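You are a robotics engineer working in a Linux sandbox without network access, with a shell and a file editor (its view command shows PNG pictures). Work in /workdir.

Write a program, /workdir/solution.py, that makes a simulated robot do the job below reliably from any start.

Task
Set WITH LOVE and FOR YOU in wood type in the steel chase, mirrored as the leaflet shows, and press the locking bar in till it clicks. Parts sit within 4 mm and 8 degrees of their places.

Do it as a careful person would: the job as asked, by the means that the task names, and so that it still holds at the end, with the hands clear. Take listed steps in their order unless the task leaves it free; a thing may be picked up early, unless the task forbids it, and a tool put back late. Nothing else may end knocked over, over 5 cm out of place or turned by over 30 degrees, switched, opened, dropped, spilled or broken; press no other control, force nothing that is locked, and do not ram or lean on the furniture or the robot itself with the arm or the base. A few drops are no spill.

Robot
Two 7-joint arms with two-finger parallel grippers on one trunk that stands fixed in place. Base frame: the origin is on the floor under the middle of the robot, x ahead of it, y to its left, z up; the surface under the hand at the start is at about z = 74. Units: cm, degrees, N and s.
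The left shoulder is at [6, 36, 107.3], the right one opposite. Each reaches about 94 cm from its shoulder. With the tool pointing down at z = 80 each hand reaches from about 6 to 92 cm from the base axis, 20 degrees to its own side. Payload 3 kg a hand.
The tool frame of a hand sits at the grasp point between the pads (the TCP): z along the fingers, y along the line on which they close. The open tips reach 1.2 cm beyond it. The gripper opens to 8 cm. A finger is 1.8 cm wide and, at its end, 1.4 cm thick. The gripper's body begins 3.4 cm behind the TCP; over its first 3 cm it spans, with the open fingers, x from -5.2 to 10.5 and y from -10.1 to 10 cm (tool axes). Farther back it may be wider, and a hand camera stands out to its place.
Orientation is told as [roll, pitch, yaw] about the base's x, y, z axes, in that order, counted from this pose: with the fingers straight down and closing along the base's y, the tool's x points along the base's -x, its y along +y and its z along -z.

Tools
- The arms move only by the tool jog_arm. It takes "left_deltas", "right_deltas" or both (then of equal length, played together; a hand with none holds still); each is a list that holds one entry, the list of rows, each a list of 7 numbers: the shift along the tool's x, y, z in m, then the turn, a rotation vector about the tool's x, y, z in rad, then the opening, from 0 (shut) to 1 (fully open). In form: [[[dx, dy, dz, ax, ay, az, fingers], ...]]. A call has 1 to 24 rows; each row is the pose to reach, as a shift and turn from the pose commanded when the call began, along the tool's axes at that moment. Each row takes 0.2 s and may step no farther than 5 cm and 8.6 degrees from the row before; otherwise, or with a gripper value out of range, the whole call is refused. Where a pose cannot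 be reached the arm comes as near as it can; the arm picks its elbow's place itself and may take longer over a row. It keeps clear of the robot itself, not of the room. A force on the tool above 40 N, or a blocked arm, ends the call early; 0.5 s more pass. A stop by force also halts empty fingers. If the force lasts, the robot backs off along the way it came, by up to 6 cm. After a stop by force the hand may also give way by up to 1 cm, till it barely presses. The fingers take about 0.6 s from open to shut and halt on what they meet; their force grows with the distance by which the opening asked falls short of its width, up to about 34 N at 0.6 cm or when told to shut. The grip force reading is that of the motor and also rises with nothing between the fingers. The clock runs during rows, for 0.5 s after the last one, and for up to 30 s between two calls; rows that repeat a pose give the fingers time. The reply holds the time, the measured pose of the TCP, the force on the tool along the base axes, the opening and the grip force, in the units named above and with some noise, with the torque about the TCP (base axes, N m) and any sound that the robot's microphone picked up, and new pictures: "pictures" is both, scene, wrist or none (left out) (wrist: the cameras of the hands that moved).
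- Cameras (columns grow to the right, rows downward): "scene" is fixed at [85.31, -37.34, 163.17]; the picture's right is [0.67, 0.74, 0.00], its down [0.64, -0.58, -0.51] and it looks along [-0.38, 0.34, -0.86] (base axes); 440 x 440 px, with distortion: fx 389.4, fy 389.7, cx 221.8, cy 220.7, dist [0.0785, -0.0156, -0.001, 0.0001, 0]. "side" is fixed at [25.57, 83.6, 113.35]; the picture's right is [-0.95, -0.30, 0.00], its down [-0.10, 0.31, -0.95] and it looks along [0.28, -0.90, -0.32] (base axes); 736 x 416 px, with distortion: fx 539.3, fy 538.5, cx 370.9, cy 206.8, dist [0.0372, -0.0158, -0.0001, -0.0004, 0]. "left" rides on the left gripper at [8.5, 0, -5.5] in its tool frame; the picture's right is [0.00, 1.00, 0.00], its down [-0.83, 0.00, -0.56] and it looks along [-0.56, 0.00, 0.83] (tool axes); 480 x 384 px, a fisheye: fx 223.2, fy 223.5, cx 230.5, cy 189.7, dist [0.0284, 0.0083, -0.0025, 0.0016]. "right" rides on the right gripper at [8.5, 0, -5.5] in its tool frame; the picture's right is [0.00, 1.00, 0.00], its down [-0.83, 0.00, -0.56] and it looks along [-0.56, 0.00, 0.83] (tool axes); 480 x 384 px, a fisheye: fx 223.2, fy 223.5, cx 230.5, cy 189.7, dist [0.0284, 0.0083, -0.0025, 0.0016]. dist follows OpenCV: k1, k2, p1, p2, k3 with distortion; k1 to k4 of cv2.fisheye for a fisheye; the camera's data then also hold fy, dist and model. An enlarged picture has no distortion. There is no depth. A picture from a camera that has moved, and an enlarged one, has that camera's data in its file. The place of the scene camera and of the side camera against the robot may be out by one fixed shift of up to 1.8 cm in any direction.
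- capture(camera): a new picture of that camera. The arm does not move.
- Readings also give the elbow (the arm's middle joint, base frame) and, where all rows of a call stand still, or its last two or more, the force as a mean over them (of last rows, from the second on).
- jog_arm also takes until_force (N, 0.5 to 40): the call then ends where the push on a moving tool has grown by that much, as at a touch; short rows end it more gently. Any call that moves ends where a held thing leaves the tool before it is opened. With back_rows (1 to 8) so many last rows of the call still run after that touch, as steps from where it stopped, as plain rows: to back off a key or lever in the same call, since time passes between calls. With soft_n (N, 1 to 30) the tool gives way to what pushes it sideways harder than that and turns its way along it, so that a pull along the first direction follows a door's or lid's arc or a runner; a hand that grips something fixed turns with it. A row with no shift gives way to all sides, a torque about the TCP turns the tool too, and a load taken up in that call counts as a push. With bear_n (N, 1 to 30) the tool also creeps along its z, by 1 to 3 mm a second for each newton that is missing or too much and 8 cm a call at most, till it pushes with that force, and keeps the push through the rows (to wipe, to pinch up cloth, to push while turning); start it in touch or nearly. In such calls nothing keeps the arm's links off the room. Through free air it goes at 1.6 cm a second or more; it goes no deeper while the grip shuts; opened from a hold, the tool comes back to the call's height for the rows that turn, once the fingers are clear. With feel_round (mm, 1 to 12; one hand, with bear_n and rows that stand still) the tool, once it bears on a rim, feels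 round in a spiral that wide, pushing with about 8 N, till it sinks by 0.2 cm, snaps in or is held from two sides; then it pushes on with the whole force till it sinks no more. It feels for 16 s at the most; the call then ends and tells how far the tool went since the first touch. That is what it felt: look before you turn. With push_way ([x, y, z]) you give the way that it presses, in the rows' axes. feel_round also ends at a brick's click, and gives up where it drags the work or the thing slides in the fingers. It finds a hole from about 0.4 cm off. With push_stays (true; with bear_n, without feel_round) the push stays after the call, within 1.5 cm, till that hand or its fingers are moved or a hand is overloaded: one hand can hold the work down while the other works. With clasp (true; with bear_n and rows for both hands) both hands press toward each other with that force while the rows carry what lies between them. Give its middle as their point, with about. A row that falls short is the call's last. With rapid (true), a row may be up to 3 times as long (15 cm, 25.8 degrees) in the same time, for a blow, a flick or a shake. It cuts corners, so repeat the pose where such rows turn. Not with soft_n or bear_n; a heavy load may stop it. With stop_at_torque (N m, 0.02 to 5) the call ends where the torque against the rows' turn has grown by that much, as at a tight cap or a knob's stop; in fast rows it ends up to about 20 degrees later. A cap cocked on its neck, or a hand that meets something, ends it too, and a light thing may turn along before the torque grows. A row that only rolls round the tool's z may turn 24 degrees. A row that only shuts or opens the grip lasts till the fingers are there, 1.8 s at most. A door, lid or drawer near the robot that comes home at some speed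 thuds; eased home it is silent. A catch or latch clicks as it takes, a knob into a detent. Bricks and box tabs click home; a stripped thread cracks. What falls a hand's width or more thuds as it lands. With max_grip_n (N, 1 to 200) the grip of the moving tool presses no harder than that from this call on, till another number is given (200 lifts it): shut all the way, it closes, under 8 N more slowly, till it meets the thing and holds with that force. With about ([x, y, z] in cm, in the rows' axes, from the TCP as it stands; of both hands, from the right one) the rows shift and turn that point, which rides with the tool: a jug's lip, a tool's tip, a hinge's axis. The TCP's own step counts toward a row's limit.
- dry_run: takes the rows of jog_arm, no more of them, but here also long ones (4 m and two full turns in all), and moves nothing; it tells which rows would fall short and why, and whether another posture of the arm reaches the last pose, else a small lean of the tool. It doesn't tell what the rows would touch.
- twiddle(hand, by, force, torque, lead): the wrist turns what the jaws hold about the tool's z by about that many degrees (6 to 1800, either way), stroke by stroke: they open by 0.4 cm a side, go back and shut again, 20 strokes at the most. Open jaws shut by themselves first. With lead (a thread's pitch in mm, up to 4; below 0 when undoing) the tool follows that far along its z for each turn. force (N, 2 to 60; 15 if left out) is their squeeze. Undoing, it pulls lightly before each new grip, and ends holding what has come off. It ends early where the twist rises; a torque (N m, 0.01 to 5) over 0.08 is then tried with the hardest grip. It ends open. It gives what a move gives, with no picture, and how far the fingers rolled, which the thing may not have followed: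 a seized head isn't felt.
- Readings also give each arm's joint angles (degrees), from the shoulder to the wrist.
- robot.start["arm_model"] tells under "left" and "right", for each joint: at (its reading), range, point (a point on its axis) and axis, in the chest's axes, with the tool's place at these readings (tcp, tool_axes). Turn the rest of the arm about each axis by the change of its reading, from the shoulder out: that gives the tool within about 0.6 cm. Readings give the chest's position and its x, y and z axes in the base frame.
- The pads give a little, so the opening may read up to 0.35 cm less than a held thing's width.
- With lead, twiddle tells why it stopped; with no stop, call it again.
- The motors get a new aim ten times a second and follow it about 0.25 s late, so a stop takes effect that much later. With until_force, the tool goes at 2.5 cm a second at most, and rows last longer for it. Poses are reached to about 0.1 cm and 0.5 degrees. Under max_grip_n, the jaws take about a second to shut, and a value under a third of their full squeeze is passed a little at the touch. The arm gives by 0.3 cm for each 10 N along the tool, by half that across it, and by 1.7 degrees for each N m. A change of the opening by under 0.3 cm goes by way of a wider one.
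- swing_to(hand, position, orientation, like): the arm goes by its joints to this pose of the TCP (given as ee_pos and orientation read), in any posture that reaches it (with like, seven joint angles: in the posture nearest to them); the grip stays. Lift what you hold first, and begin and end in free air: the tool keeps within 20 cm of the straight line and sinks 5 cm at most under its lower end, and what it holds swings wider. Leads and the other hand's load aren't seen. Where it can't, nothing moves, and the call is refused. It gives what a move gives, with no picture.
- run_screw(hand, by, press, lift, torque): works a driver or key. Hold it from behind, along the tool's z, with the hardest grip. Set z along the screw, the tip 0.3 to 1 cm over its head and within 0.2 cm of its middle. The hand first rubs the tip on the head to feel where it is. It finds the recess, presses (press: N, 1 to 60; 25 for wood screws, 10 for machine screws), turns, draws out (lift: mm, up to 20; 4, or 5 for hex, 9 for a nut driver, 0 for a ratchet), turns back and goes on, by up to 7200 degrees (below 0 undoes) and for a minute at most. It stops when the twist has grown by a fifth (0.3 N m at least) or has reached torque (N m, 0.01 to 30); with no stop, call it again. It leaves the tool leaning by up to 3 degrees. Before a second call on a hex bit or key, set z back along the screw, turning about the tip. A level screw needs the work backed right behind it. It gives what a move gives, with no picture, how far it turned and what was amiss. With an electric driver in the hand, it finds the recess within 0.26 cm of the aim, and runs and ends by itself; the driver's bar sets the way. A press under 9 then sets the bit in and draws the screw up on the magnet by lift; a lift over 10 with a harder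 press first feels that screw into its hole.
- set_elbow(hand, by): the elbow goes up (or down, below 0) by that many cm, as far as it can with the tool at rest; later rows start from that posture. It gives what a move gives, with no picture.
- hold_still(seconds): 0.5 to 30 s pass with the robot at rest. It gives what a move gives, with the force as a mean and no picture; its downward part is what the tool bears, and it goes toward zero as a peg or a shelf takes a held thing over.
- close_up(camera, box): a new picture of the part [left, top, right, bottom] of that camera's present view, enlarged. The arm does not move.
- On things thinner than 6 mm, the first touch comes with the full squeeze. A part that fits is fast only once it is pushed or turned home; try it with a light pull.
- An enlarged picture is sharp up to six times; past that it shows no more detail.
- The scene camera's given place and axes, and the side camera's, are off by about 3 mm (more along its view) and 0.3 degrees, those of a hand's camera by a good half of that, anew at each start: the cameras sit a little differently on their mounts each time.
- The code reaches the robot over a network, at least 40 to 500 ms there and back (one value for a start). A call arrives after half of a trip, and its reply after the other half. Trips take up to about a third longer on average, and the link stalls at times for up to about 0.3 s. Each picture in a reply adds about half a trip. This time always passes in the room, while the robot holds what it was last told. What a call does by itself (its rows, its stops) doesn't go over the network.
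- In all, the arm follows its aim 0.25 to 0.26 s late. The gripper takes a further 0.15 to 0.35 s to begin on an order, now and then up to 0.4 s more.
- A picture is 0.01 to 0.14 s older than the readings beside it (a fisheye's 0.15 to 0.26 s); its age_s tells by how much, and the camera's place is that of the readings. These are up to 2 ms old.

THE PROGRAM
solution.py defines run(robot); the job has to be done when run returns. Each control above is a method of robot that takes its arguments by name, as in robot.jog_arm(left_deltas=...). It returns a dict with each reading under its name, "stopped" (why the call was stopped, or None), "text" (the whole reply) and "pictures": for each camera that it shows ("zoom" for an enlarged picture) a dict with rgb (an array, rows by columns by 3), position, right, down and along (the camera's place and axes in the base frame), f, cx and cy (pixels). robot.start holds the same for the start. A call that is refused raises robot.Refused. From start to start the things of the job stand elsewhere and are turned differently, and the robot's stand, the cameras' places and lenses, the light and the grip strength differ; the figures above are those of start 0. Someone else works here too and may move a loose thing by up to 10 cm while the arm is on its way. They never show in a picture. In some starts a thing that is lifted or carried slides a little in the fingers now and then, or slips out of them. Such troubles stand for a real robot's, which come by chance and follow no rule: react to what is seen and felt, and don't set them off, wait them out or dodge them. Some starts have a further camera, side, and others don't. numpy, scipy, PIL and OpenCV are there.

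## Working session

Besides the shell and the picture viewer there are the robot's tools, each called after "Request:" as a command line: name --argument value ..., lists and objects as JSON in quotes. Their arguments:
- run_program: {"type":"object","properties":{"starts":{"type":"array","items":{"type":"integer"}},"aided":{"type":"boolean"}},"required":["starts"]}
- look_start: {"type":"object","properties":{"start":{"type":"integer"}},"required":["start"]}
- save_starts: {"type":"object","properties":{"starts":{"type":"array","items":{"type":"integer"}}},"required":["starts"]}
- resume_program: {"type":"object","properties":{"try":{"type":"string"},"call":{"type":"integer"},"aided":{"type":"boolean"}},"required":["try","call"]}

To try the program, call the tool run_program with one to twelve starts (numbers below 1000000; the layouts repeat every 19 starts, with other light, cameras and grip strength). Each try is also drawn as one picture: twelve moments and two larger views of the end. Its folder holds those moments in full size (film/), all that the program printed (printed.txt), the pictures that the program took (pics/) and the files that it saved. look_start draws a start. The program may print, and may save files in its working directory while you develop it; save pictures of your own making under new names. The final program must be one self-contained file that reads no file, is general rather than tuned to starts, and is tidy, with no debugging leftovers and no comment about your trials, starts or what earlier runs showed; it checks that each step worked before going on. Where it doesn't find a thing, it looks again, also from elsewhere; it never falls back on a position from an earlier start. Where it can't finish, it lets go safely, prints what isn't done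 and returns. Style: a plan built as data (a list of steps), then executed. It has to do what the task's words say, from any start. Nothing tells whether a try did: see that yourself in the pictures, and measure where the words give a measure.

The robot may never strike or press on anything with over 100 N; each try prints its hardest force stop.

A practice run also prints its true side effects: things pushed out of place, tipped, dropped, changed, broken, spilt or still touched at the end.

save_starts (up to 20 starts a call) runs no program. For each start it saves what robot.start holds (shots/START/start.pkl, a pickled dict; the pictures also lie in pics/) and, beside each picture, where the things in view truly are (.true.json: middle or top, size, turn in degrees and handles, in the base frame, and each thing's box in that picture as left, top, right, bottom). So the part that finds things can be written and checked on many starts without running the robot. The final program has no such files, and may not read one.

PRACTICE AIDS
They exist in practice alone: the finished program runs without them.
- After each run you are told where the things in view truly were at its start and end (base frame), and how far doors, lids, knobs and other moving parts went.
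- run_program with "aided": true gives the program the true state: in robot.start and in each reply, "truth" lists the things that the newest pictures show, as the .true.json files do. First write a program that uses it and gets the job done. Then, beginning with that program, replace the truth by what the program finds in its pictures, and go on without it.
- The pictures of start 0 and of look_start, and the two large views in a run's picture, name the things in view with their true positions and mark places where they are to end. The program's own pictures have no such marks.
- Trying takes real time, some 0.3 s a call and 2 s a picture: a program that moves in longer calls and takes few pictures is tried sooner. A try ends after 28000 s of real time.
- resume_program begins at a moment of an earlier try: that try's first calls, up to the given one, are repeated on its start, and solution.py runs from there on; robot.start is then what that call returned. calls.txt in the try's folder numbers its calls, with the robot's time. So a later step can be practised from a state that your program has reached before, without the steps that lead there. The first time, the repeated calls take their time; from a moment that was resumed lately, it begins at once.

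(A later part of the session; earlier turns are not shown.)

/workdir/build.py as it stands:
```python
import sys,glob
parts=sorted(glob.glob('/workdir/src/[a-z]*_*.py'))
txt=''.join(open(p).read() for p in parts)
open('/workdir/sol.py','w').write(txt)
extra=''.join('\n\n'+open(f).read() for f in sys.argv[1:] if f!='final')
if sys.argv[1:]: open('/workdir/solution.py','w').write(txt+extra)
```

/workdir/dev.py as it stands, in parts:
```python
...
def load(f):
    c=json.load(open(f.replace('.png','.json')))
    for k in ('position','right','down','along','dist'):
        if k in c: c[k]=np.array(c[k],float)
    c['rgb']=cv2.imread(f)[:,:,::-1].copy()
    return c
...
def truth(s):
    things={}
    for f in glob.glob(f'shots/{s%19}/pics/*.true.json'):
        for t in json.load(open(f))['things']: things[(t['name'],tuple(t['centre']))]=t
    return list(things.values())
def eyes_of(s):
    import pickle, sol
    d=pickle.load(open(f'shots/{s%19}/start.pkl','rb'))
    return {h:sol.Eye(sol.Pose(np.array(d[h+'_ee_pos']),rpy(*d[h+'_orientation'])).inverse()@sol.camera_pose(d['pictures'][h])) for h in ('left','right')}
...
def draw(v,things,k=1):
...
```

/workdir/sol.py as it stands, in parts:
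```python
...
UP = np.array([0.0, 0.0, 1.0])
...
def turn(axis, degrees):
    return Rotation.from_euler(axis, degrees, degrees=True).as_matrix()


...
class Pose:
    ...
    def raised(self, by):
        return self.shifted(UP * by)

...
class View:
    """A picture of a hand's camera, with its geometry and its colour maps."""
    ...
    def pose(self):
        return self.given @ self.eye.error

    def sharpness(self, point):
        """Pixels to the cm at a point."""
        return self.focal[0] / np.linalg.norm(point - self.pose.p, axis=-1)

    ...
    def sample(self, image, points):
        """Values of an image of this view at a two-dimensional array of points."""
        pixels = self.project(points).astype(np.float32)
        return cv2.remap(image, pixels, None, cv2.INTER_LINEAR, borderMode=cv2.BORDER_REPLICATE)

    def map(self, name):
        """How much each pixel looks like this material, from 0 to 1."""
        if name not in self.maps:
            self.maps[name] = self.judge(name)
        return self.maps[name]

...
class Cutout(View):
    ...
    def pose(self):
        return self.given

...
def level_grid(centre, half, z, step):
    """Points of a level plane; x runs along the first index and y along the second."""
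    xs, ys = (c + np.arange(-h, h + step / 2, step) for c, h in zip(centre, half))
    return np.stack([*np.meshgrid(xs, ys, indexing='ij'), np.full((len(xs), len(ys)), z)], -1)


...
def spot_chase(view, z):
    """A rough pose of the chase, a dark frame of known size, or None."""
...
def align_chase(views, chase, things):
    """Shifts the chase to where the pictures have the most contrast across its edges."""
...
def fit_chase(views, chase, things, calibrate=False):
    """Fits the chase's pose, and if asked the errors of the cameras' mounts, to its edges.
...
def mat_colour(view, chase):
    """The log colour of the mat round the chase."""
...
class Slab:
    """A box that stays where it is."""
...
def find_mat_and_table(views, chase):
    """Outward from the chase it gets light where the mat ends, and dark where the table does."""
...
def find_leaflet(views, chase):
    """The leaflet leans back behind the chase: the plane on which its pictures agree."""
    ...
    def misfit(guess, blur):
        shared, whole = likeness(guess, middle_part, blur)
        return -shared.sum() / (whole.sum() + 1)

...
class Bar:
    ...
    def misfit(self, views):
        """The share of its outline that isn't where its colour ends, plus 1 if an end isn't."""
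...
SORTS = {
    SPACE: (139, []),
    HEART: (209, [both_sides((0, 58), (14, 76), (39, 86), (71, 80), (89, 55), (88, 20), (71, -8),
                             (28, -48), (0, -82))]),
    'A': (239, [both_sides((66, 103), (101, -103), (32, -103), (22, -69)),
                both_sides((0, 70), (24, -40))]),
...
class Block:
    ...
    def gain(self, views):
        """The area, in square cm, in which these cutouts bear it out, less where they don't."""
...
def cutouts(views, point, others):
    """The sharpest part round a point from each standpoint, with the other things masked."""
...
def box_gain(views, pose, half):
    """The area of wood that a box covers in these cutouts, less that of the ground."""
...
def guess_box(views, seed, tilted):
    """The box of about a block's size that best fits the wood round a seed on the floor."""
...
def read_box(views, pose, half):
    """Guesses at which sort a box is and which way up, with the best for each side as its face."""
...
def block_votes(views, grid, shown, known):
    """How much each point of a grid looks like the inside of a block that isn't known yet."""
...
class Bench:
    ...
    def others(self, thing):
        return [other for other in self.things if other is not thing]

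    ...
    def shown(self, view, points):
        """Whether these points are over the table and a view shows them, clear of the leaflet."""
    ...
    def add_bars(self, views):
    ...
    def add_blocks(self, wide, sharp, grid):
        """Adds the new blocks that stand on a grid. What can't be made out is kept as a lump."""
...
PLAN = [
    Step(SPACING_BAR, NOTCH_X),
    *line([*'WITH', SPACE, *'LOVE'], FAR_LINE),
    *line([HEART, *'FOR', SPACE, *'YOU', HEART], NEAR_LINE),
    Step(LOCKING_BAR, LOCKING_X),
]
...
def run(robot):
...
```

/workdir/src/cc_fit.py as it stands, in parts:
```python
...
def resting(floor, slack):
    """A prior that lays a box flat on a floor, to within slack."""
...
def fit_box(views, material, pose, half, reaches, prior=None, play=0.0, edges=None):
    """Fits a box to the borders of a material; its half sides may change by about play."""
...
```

```bash
cd /workdir; python3 build.py >/dev/null; cat > replay.py <<'EOF'
"""first survey of a clean run, rebuilt from its pictures"""
from dev import *
from sol import *
np.set_printoptions(precision=2,suppress=True,linewidth=200)
def first_survey(run):
    s=int(run.split('start')[1]); E=eyes_of(s)
    fs=sorted((f for f in glob.glob(f'runs/{run}/pics/*.png') if '/000_' not in f),key=lambda f:int(f.split('/')[-1].split('_')[0]))
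    caps={}; CV=[]; hand=None; early=[]
    for i,f in enumerate(fs):
        if 'zoom' not in f:
            if 'left' in caps: break
            hand='left' if 'left' in f else 'right'; caps[hand]=View(load(f),E[hand],8.0)
            if not CV: early.append(caps[hand])
        else: CV.append(View(load(f),E[hand],8.0))
    ch=spot_chase(caps['right'],76.1)
    for h in E: E[h].tint=mat_colour(caps[h],ch)
    ch=align_chase(CV,ch,[]); ch,err=fit_chase(CV,ch.raised(76.1-ch.p[2]),[],True)
    lf=find_leaflet(early[:-1],ch)
    b=Bench(ch,lf); wide=[]; sharp=[]
    for f in fs[i:]:
        if 'zoom' not in f:
            if len(wide)==6: break
            hand='left' if 'left' in f else 'right'; wide.append(View(load(f),E[hand],8.0)); wide[-1].file=f
        else:
            v=View(load(f),E[hand],8.0); v.file=f
            if np.linalg.norm(v.given.p-wide[-1].given.p)>1: break
            sharp.append(v)
    b.mat,b.table=find_mat_and_table(wide,ch)
    b.add_bars(wide)
    return b,wide,sharp
EOF
cat > t89.py <<'EOF'
from replay import *
import time
t=time.time(); b,wide,sharp=first_survey(sys.argv[1]); print(time.time()-t)
P=np.array(eval(sys.argv[2]),float)
grid=b.grid(P,(4,4)); shown=np.array([b.shown(v,grid) for v in wide])
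votes=block_votes(wide,grid,shown,b.things); print('max vote',votes.max(), grid[np.unravel_index(votes.argmax(), votes.shape)])
rows=[]
for v,sh in zip(wide,shown):
    print(v.file,v.sharpness(P),sh.mean(),v.eye.tint)
    g=level_grid(P[:2],(4,4),grid[16,16,2],0.05)
    col=[v.sample(v.rgb,g)[:,:,::-1]]+[np.repeat((v.sample(v.map(m),g)*255).astype(np.uint8)[...,None],3,2) for m in ('wood','face')]
    rows.append(np.vstack(col))
cv2.imwrite('w/a.png',cv2.resize(np.hstack(rows),None,fx=1.5,fy=1.5))
b.add_blocks(wide,sharp,b.grid())
for t in b.things: print(t.sort,t.pose.p)
print(b.lumps)
EOF
OMP_NUM_THREADS=1 python3 t89.py 035_start417 48.8,26.1,76.1
```

```text
3.6423914432525635
max vote 0.7174687302098314 [49.05 27.1  75.5 ]
runs/035_start417/pics/057_left.png 6.433918913244837 1.0 [4.74 4.91 4.99]
runs/035_start417/pics/068_left.png 7.131296236158474 1.0 [4.74 4.91 4.99]
runs/035_start417/pics/078_left.png 6.834353409004734 1.0 [4.74 4.91 4.99]
runs/035_start417/pics/088_right.png 3.9155502559152153 1.0 [4.77 4.7  4.63]
runs/035_start417/pics/098_right.png 3.1120755858123252 1.0 [4.77 4.7  4.63]
runs/035_start417/pics/108_right.png 3.8048959441209043 1.0 [4.77 4.7  4.63]
spacing bar [49.47 15.87 75.5 ]
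locking bar [36.47 -2.88 75.5 ]
A [ 52.83 -15.07  75.96]
S [62.12  2.82 75.96]
T [ 65.18 -12.38  75.06]
S [ 52.89 -20.91  75.96]
space [31.78 -2.33 75.  ]
V [48.83 26.62 75.96]
O [65.97 16.64 75.06]
E [33.43 21.42 75.06]
L [ 49.68 -28.24  75.96]
R [66.46 25.34 75.06]
V [ 48.48 -35.82  75.06]
O [45.24 37.15 75.06]
I [ 38.69 -14.89  75.96]
H [51.37 36.99 75.06]
space [ 36.81 -30.16  75.9 ]
Y [33.48 15.43 75.06]
F [ 62.58 -35.47  75.06]
O [31.61 26.85 75.06]
heart [ 47.07 -23.15  75.96]
heart [43.8  28.52 75.96]
[]
```

View /workdir/w/a.png

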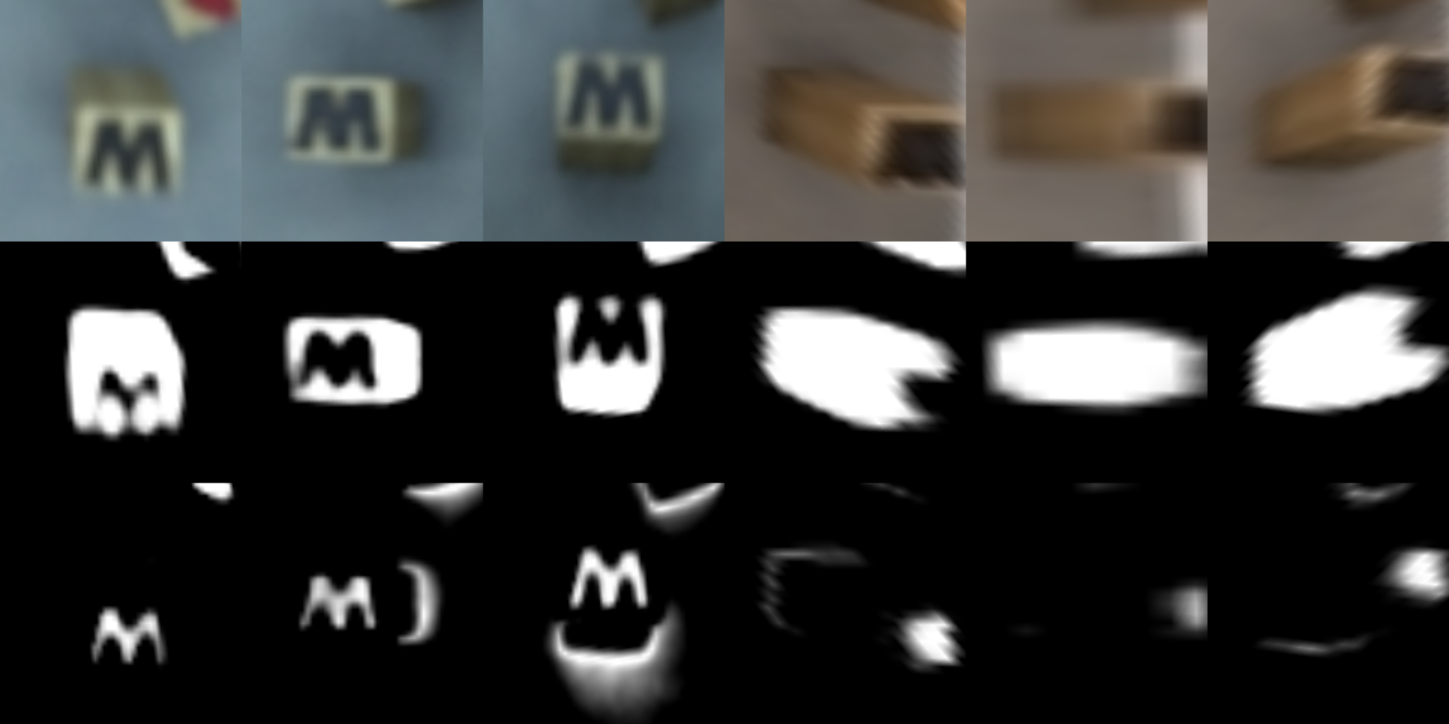

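```bash
cd /workdir; cat src/cc_fit.py; cat > t90.py <<'EOF'
from replay import *
import time
b,wide,sharp=first_survey(sys.argv[1])
for t in truth(int(sys.argv[1].split('start')[1])): print(t['name'],t['centre'],t.get('size'))
seed=np.array(eval(sys.argv[2]),float)
views=cutouts(sharp,seed+UP,b.things)
shapes = [(yaw, np.full(3, 1.1)) for yaw in range(0, 90, 30)]
shapes += [(yaw, np.array([1.5, 1.1, 1.1])) for yaw in range(15, 180, 45)]
for yaw,half in shapes:
    pose = Pose(seed + UP * 1.1, turn('z', yaw))
    box = fit_box(views, 'wood', pose, half, (0.9, 0.7), resting(seed[2], 0.07), 0.3)
    box=fit_box(views, 'wood', *box, (0.5, 0.3, 0.2), None, 0.2)
    print(yaw,half,box[0].p,box[1],round(box_gain(views,*box)))
box=guess_box(views,seed,False)
for g in read_box(views,*box): print(g.sort,g.pose.p,round(g.gain(views),2),round(g.misfit(views),3))
ims=[np.vstack([draw(v,[Slab(*box)],2)]+[cv2.resize(np.repeat((v.map(m)*v.usable*255).astype(np.uint8)[...,None],3,2),None,fx=2,fy=2) for m in ('wood','face')]) for v in views]
cv2.imwrite('w/a.png',np.hstack(ims))
EOF
OMP_NUM_THREADS=1 python3 t90.py 035_start417 49.05,27.1,74.9
```

```text
# ---------------------------------------------------------------- fitting models to edges

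def edge(start, end, out, facing, spacing, trim=0.08):
    """Rows of point, tangent, the way out of the material, and two ways that face the viewer."""
    start, end = np.array(start, float), np.array(end, float)
    count = max(1, round(np.linalg.norm(end - start) / spacing))
    shares = trim + (1 - 2 * trim) * (np.arange(count) + 0.5) / count
    tangent = unit(end - start)
    return [[start + s * (end - start), tangent, out, *facing] for s in shares]


@functools.cache
def unit_box_edges(counts):
    rows, axes = [], np.eye(3)
    for a, b, c in itertools.permutations(range(3)):
        for seen, hidden in itertools.product((axes[a], -axes[a]), (axes[b], -axes[b])):
            rows += edge(seen + hidden - axes[c], seen + hidden + axes[c], hidden,
                         (seen, -hidden), 2 / counts[c])
    return np.array(rows, float)


def box_edges(half):
    """Edges of a box; each counts where it is a part of the outline."""
    rows = unit_box_edges(tuple(np.round(6 * half ** 0.6).astype(int))).copy()
    rows[:, 0] *= half
    return rows


def outline_points(view, pose, edges):
    """The points of a model's edges that a view shows as borders, and the ways across them."""
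    points = pose.out(edges[:, 0])
    tangent, out, first, second = (edges[:, k] @ pose.R.T for k in range(1, 5))
    sight = unit(view.pose.p - points)
    used = (np.sum(first * sight, 1) > 0.02) & (np.sum(second * sight, 1) > 0)
    used &= view.shows(points)
    across = unit(np.cross(tangent[used], sight[used]))
    return points[used], across * np.where(np.sum(across * out[used], 1) < 0, -1, 1)[:, None]


def probe(view, material, pose, edges, reach):
    """Looks across a model's edges for the material's border.

    Gives the edge points, the directions looked along and how far off the border was found."""
    points, across = outline_points(view, pose, edges)
    if not len(points):
        return points, across, np.zeros(0)
    step = max(0.6 / view.sharpness(pose.p), reach / 20)
    offsets = step * np.arange(-int(reach / step) - 3, int(reach / step) + 4)
    values = view.sample(view.map(material), points[:, None] + offsets[:, None] * across[:, None])
    drop, offsets = values[:, :-4] - values[:, 4:], offsets[2:-2]
    best = np.argmax(drop / (1 + (offsets / reach) ** 2), axis=1)
    peak = drop[np.arange(len(best)), best]
    near = np.abs(np.arange(len(offsets)) - best[:, None]) <= 3
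    weights = near * np.maximum(drop - 0.5 * peak[:, None], 0) + 1e-9
    found = peak > (0.1 if material == 'dark' else 0.25)
    return points[found], across[found], (weights @ offsets / weights.sum(1))[found]


def robust_solve(rows, gaps, prior_rows, prior_gaps, scale):
    """Least squares in which far-off edge points count little. Priors come ready weighted."""
    step = np.zeros(prior_rows.shape[1])
    for widen in (3, 1.5, 1):
        weights = 1 / (1 + ((gaps - rows @ step) / (scale * widen)) ** 2) / (3 * scale) ** 2
        step = np.linalg.solve(rows.T @ (rows * weights[:, None]) + prior_rows.T @ prior_rows,
                               rows.T @ (gaps * weights) + prior_rows.T @ prior_gaps)
    return step


def motion_rows(points, across, centre):
    return np.hstack([across, np.cross(points - centre, across)])


def moved(pose, step):
    return Pose(pose.p + step[:3], from_rotvec(step[3:6]) @ pose.R)


def resting(floor, slack):
    """A prior that lays a box flat on a floor, to within slack."""
    def prior(pose, half):
        k = np.argmax(np.abs(pose.R[2]))
        tilt = np.cross(pose.R[:, k] * np.sign(pose.R[2, k]), UP)
        rows = np.zeros((3, 9))
        rows[0, 2], rows[0, 6 + k], rows[1, 3], rows[2, 4] = 1, -1, 1, 1
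        return rows / slack, np.array([floor + half[k] - pose.p[2], tilt[0], tilt[1]]) / slack
    return prior


def near(anchor, shifts, turns, axes=np.eye(3)):
    """A prior that keeps a box by an anchor: within so many cm along and degrees about axes."""
    weights = np.kron(np.eye(2), axes.T) / np.r_[shifts, np.radians(turns)][:, None]

    def prior(pose, _):
        gaps = np.r_[anchor.p - pose.p, to_rotvec(anchor.R @ pose.R.T)]
        return np.hstack([weights, np.zeros((6, 3))]), weights @ gaps
    return prior


def fit_box(views, material, pose, half, reaches, prior=None, play=0.0, edges=None):
    """Fits a box to the borders of a material; its half sides may change by about play."""
    usual = half
    for reach in reaches:
        outline = box_edges(half) if edges is None else edges
        points, across, gaps = map(np.concatenate, zip(
            *(probe(view, material, pose, outline, reach) for view in views)))
        local = pose.into(points)
        growth = np.sign(local) * (np.abs(local) > half - 1e-6) * (across @ pose.R)
        spread = np.r_[[0.6] * 3, [0.6 / half.max()] * 3, play + np.full(3, 1e-5)]
        priors, pulls = np.diag(1 / spread), np.r_[np.zeros(6), usual - half] / spread
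        if prior:
            rows, wanted = prior(pose, half)
            priors, pulls = np.vstack([priors, rows]), np.r_[pulls, wanted]
        step = robust_solve(np.hstack([motion_rows(points, across, pose.p), growth]), gaps,
                            priors, pulls, reach / 5)
        pose, half = moved(pose, step), np.clip(half + step[6:], 0.55 * usual, 1.6 * usual)
    return pose, half
spacing bar [49.5, 15.9, 75.5] [19.9, 1.6, 1.2]
letter w block [48.8, 26.1, 76.1] [3.2, 2.5, 2.3]
letter i block [38.7, -14.9, 76.1] [1.3, 2.5, 2.3]
letter t block [65.2, -12.4, 75.2] [2.0, 2.5, 2.3]
letter h block [51.4, 37.0, 75.2] [2.2, 2.5, 2.3]
space block [31.8, -2.3, 75.0] [1.4, 2.5, 2.0]
letter l block [49.7, -28.3, 76.1] [1.9, 2.5, 2.3]
letter o block [31.6, 26.8, 75.2] [2.2, 2.5, 2.3]
letter v block [48.5, -35.9, 75.2] [2.2, 2.5, 2.3]
letter e block [33.4, 21.4, 75.2] [1.9, 2.5, 2.3]
heart block [47.1, -23.2, 76.1] [2.1, 2.5, 2.3]
letter f block [62.6, -35.5, 75.2] [1.9, 2.5, 2.3]
letter o block [65.9, 16.6, 75.2] [2.2, 2.5, 2.3]
letter r block [66.4, 25.3, 75.2] [2.1, 2.5, 2.3]
space block [36.8, -30.2, 75.9] [1.4, 2.5, 2.0]
letter y block [33.5, 15.4, 75.2] [2.1, 2.5, 2.3]
0 [1.1 1.1 1.1] [48.83 26.82 75.92] [1.27 0.9  1.05] 9084
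30 [1.1 1.1 1.1] [48.83 26.82 75.92] [1.28 0.9  1.04] 9113
60 [1.1 1.1 1.1] [48.84 26.82 75.91] [0.91 1.26 1.06] 9144
15 [1.5 1.1 1.1] [48.83 26.82 75.92] [1.28 0.9  1.04] 9084
60 [1.5 1.1 1.1] [48.83 26.59 75.92] [1.13 1.27 1.06] 10560
105 [1.5 1.1 1.1] [48.81 26.14 75.92] [1.57 1.27 1.07] 14176
150 [1.5 1.1 1.1] [48.83 26.77 75.91] [1.28 0.95 1.04] 9420
W [48.81 26.12 75.92] 19.95 0.071
W [48.81 26.12 75.92] 14.1 0.21
W [48.81 26.12 75.92] 5.33 0.407
W [48.81 26.12 75.92] 5.33 0.407
W [48.77 26.15 75.85] 0.28 0.55
W [48.77 26.14 75.84] 0.88 0.536
W [48.79 26.15 75.86] 1.04 0.528
```

View /workdir/w/a.png

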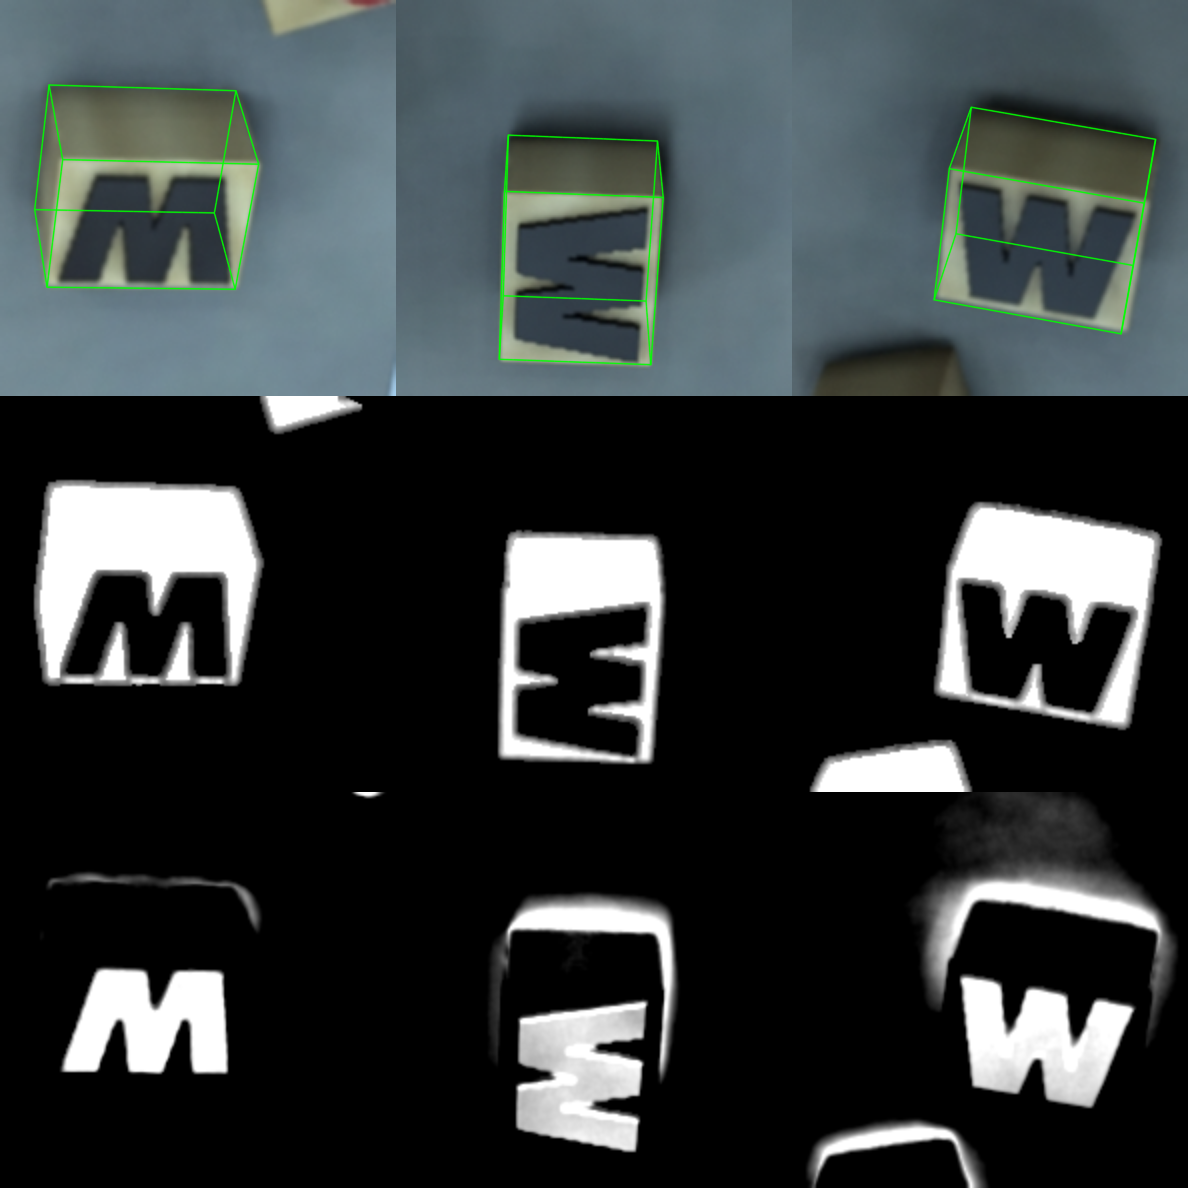

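```bash
cd /workdir; ls -d runs/03[0-9]_* | tr '\n' ' '; cat > t91.py <<'EOF'
from replay import *
import time,collections,pickle
need=collections.Counter(s.sort for s in PLAN)
for run in sys.argv[1:]:
    try:
        b,wide,sharp=first_survey(run)
    except Exception as e:
        print(run,'ERR',repr(e)); continue
    t=time.time(); b.add_blocks(wide,sharp,b.grid()); t=time.time()-t
    got=collections.Counter(x.sort for x in b.things)
    M=[(round(x.misfit(cutouts(sharp,x.pose.p,b.others(x))),3),x.sort) for x in b.things if x.sort in SORTS]
    bad=[]
    for tr in truth(int(run.split('start')[1])):
        nm=tr['name'].split(); 
        if nm[-1]!='block': continue
        sort=nm[1].upper() if nm[0]=='letter' else nm[0]
        x=min(b.things,key=lambda x:np.linalg.norm(x.pose.p-tr['centre'])); d=np.linalg.norm(x.pose.p-tr['centre'])
        if x.sort!=sort or d>0.4: bad.append((sort,x.sort,round(d,1),[r.sort for r in x.rivals][:4],x.upright))
    print(run,int(run.split('start')[1])%19,f'{t:.0f}s','missing',dict(need-got),'extra',dict(got-need),'lumps',len(b.lumps),'bad',bad,'worst',sorted(M)[-2:],flush=True)
EOF
R=($(cd runs; ls -d 03[235]_*)); N=${#R[@]}; (OMP_NUM_THREADS=1 timeout 560 python3 t91.py ${R[@]:0:N/2} > w/s1.txt 2>&1 & OMP_NUM_THREADS=1 timeout 560 python3 t91.py ${R[@]:N/2} > w/s2.txt 2>&1; wait); cat w/s1.txt w/s2.txt | sed 's/np.float64//g'
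```

```text
runs/030_start319 runs/030_start320 runs/030_start321 runs/030_start322 runs/030_start323 runs/030_start324 runs/030_start325 runs/030_start326 runs/030_start327 runs/030_start328 runs/030_start329 runs/030_start330 runs/031_start321 runs/032_start331 runs/032_start332 runs/032_start333 runs/032_start334 runs/032_start335 runs/032_start336 runs/032_start337 runs/032_start338 runs/032_start339 runs/032_start340 runs/032_start342 runs/032_start346 runs/033_start341 runs/033_start343 runs/033_start344 runs/033_start345 runs/033_start347 runs/033_start348 runs/033_start349 runs/033_start350 runs/033_start358 runs/033_start361 runs/033_start365 runs/033_start384 runs/034_start370 runs/034_start376 runs/034_start377 runs/034_start403 runs/035_start410 runs/035_start411 runs/035_start412 runs/035_start413 runs/035_start414 runs/035_start415 runs/035_start416 runs/035_start417 runs/035_start418 runs/035_start419 runs/035_start420 runs/035_start421 032_start331 8 8s missing {'H': 1, 'R': 1} extra {'S': 2, 'Y': 1, 'A': 1} lumps 0 bad [('H', 'Y', (0.1), ['R', 'R', 'Y', 'S'], np.False_), ('R', 'S', (0.2), ['L', 'T', 'T', 'Y'], np.False_)] worst [((0.11), 'E'), ((0.129), 'heart')]
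032_start332 9 8s missing {'T': 1, 'O': 1} extra {'R': 1, 'A': 1, 'F': 1, 'S': 1} lumps 0 bad [('T', 'F', (0.1), ['L', 'L', 'E', 'F'], np.False_), ('O', 'R', (0.1), ['S', 'Y', 'Y', 'T'], np.False_)] worst [((0.126), 'O'), ((0.126), 'R')]
032_start333 10 9s missing {'O': 1, 'F': 1, 'R': 1} extra {'T': 1, 'L': 1, 'A': 1, 'E': 1, 'S': 1} lumps 0 bad [('F', 'E', (0.1), ['F', 'E', 'F', 'L'], np.False_), ('O', 'T', (0.2), ['T', 'Y', 'Y', 'V'], np.False_), ('R', 'L', (0.2), ['E', 'E', 'L', 'F'], np.False_)] worst [((0.177), 'E'), ((0.179), 'U')]
032_start334 11 7s missing {'T': 1} extra {'A': 1, 'F': 1, 'S': 1} lumps 0 bad [('T', 'F', (0.1), ['T', 'L', 'F', 'L'], np.False_)] worst [((0.103), 'R'), ((0.104), 'E')]
032_start335 12 9s missing {'F': 1, 'U': 1} extra {'E': 1, 'Y': 1, 'S': 1, 'A': 1} lumps 0 bad [('H', 'Y', (0.1), ['Y', 'R', 'R', 'T'], np.False_), ('F', 'E', (0.1), ['F', 'L', 'E', 'F'], np.False_)] worst [((0.122), 'O'), ((0.201), 'E')]
032_start336 13 7s missing {} extra {'A': 1, 'S': 1} lumps 0 bad [] worst [((0.099), 'O'), ((0.11), 'S')]
032_start337 14 8s missing {'H': 1, 'E': 1} extra {'R': 1, 'L': 1, 'A': 1, 'S': 1} lumps 0 bad [('H', 'R', (0.2), ['Y', 'R', 'Y', 'V'], np.False_), ('E', 'L', (0.1), ['F', 'L', 'F', 'E'], np.False_)] worst [((0.133), 'W'), ((0.175), 'O')]
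032_start338 15 7s missing {'I': 1, 'T': 1} extra {'space': 1, 'L': 1, 'A': 1, 'S': 1} lumps 0 bad [('I', 'space', (0.2), ['I', 'I'], np.False_), ('T', 'L', (0.1), ['E', 'F', 'F', 'T'], np.False_)] worst [((0.104), 'S'), ((0.118), 'space')]
032_start339 16 7s missing {} extra {'A': 1, 'S': 1} lumps 0 bad [] worst [((0.108), 'O'), ((0.112), 'H')]
032_start340 17 8s missing {'W': 1} extra {'A': 1, 'S': 1} lumps 1 bad [('W', 'O', (8.7), [], np.True_)] worst [((0.113), 'I'), ((0.231), 'space')]
032_start342 0 7s missing {'I': 1, 'H': 1, 'U': 1} extra {'Y': 1, 'A': 1, 'S': 1, 'R': 1} lumps 1 bad [('I', 'space', (0.2), [], np.False_), ('H', 'R', (0.1), ['R'], np.True_), ('space', 'space', (2.9), [], np.False_)] worst [((0.116), 'E'), ((0.147), 'space')]
032_start346 4 8s missing {'V': 1, 'E': 1} extra {'T': 1, 'A': 1, 'S': 1} lumps 1 bad [('V', 'T', (0.1), ['Y', 'S', 'T', 'R'], np.False_), ('E', 'heart', (9.4), [], np.True_)] worst [((0.141), 'O'), ((0.142), 'heart')]
033_start341 18 7s missing {} extra {'A': 1, 'S': 1} lumps 0 bad [] worst [((0.123), 'Y'), ((0.13), 'E')]
033_start343 1 7s missing {'H': 1} extra {'S': 1, 'A': 1, 'R': 1} lumps 0 bad [('H', 'R', (0.2), ['U'], np.True_)] worst [((0.09), 'V'), ((0.145), 'R')]
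033_start344 2 7s missing {'O': 2, 'E': 1} extra {'R': 2, 'F': 1, 'A': 1, 'S': 1} lumps 0 bad [('O', 'R', (0.2), ['R', 'O', 'U', 'U'], np.False_), ('E', 'F', (0.1), ['E', 'E', 'F', 'L'], np.False_)] worst [((0.101), 'L'), ((0.137), 'I')]
033_start345 3 7s missing {'O': 1} extra {'U': 1, 'A': 1, 'S': 1} lumps 0 bad [] worst [((0.088), 'S'), ((0.117), 'space')]
033_start347 5 11s missing {'H': 1} extra {'A': 1, 'S': 1} lumps 1 bad [('H', 'O', (9.4), [], np.True_)] worst [((0.11), 'S'), ((0.227), 'space')]
033_start348 6 8s missing {'O': 1} extra {'S': 1, 'V': 1, 'R': 1} lumps 0 bad [('O', 'R', (0.1), ['R', 'O', 'U', 'H'], np.False_)] worst [((0.182), 'L'), ((0.183), 'V')]
033_start349 7 10s missing {'T': 1, 'O': 1, 'F': 1} extra {'R': 1, 'A': 1, 'S': 1, 'I': 1} lumps 1 bad [('T', 'L', (0.2), ['E', 'F', 'E', 'F'], np.False_), ('L', 'I', (0.2), [], np.True_), ('F', 'L', (6.0), ['E', 'F', 'E', 'F'], np.False_)] worst [((0.137), 'R'), ((0.154), 'I')]
033_start350 8 9s missing {'H': 1, 'O': 1, 'heart': 1, 'R': 1} extra {'Y': 2, 'F': 1, 'A': 1, 'S': 1} lumps 1 bad [('H', 'Y', (0.2), ['T', 'Y', 'R', 'R'], np.False_), ('heart', 'locking bar', (8.4), [], np.True_), ('O', 'Y', (0.2), ['T', 'T', 'Y', 'S'], np.False_), ('R', 'F', (0.3), ['T', 'E', 'E', 'F'], np.False_)] worst [((0.11), 'O'), ((0.145), 'I')]
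033_start358 16 6s missing {} extra {'A': 1, 'S': 1} lumps 0 bad [] worst [((0.094), 'H'), ((0.097), 'S')]
033_start361 0 9s missing {'I': 1, 'U': 1} extra {'R': 1, 'A': 2, 'S': 1} lumps 0 bad [('I', 'A', (0.3), ['A', 'U', 'V', 'Y'], np.False_)] worst [((0.191), 'R'), ((0.208), 'A')]
033_start365 4 9s missing {'V': 1} extra {'Y': 1, 'A': 1, 'S': 1} lumps 0 bad [('V', 'Y', (0.1), ['R', 'T', 'Y', 'S'], np.False_)] worst [((0.116), 'heart'), ((0.164), 'E')]
033_start384 4 6s missing {'V': 1} extra {'Y': 1, 'A': 1, 'S': 1} lumps 0 bad [('V', 'Y', (0.1), ['R', 'Y', 'R', 'T'], np.False_)] worst [((0.089), 'S'), ((0.115), 'E')]
035_start410 11 8s missing {'T': 1} extra {'A': 1, 'F': 1, 'S': 1} lumps 0 bad [('T', 'F', (0.2), ['T', 'L', 'E', 'L'], np.False_)] worst [((0.097), 'H'), ((0.111), 'E')]
035_start411 12 9s missing {'H': 1, 'F': 1, 'U': 1} extra {'R': 2, 'A': 1, 'E': 1, 'S': 1} lumps 0 bad [('H', 'R', (0.2), ['R', 'Y', 'Y', 'S'], np.False_), ('F', 'E', (0.2), ['F', 'F', 'E', 'E'], np.False_)] worst [((0.173), 'O'), ((0.24), 'space')]
035_start412 13 8s missing {} extra {'A': 1, 'S': 1} lumps 0 bad [] worst [((0.123), 'F'), ((0.142), 'S')]
035_start413 14 7s missing {'H': 1} extra {'R': 1, 'A': 1, 'S': 1} lumps 0 bad [('H', 'R', (0.2), ['R', 'Y', 'T', 'S'], np.False_)] worst [((0.128), 'F'), ((0.182), 'O')]
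035_start414 15 6s missing {'T': 1} extra {'L': 1, 'A': 1, 'S': 1} lumps 0 bad [('T', 'L', (0.2), ['E', 'F', 'F', 'L'], np.False_)] worst [((0.094), 'Y'), ((0.106), 'O')]
035_start415 16 7s missing {} extra {'A': 1, 'S': 1} lumps 0 bad [] worst [((0.092), 'O'), ((0.112), 'O')]
035_start416 17 8s missing {'W': 1, 'space': 1} extra {'A': 1, 'S': 1} lumps 2 bad [('W', 'O', (8.7), [], np.True_), ('space', 'locking bar', (4.5), [], np.True_)] worst [((0.095), 'L'), ((0.108), 'I')]
035_start417 18 9s missing {'W': 1, 'U': 1} extra {'A': 1, 'S': 2, 'V': 1} lumps 0 bad [('W', 'V', (0.5), [], np.True_)] worst [((0.159), 'S'), ((0.188), 'V')]
035_start418 0 8s missing {'I': 1, 'H': 1, 'space': 1, 'U': 1} extra {'Y': 2, 'A': 1, 'S': 1, 'R': 1} lumps 1 bad [('I', 'Y', (0.2), ['A', 'A', 'O', 'V'], np.False_), ('H', 'R', (0.2), ['R'], np.True_), ('space', 'Y', (2.7), ['A', 'A', 'O', 'V'], np.False_)] worst [((0.166), 'E'), ((0.211), 'Y')]
035_start419 1 7s missing {} extra {'A': 1, 'S': 1} lumps 0 bad [] worst [((0.085), 'heart'), ((0.122), 'H')]
035_start420 2 7s missing {'O': 2, 'E': 1} extra {'R': 1, 'T': 1, 'F': 1, 'A': 1, 'S': 1} lumps 0 bad [('O', 'R', (0.1), ['O', 'R', 'Y', 'U'], np.False_), ('E', 'F', (0.1), ['E', 'E', 'L', 'F'], np.False_)] worst [((0.092), 'U'), ((0.147), 'I')]
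035_start421 3 7s missing {} extra {'A': 1, 'S': 1} lumps 0 bad [] worst [((0.105), 'space'), ((0.116), 'O')]
```

```bash
cd /workdir; cat > t92.py <<'EOF'
"""upright blocks without rivals that are misread"""
from replay import *
ims=[]
for a in sys.argv[1:]:
    run,sort=a.split(':')
    b,wide,sharp=first_survey(run); b.add_blocks(wide,sharp,b.grid())
    for x in b.things:
        if x.sort==sort:
            V=cutouts(sharp,x.pose.p,b.others(x))
            print(run,x.sort,x.pose.p,x.pose.R[2,2].round(2),len(V),round(x.misfit(V),3),round(x.gain(V),2),[r.sort for r in x.rivals])
            row=[np.hstack([draw(v,[x],1),np.repeat((v.map('wood')*v.usable*255).astype(np.uint8)[...,None],3,2)]) for v in V[:3]]
            while len(row)<3: row.append(row[0]*0)
            ims.append(np.hstack(row))
cv2.imwrite('w/a.png',np.vstack(ims))
EOF
OMP_NUM_THREADS=1 python3 t92.py 035_start417:S 033_start345:U 033_start348:V 033_start349:I
```

```text
035_start417 S [62.12  2.82 75.96] 1.0 4 0.159 17.73 []
035_start417 S [ 52.89 -20.91  75.96] 1.0 3 0.093 11.06 []
033_start345 U [33.69  8.66 75.96] 1.0 3 0.081 15.9 []
033_start345 U [50.15 32.88 75.47] 0.88 3 0.076 16.56 []
033_start348 V [ 47.82 -15.09  75.96] 1.0 3 0.148 10.93 []
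033_start348 V [ 28.39 -20.19  75.06] 1.0 3 0.183 8.35 ['Y']
033_start349 I [ 42.9  -23.94  75.06] 1.0 3 0.091 7.98 []
033_start349 I [ 47.24 -18.78  75.97] 0.86 3 0.154 12.34 []
```

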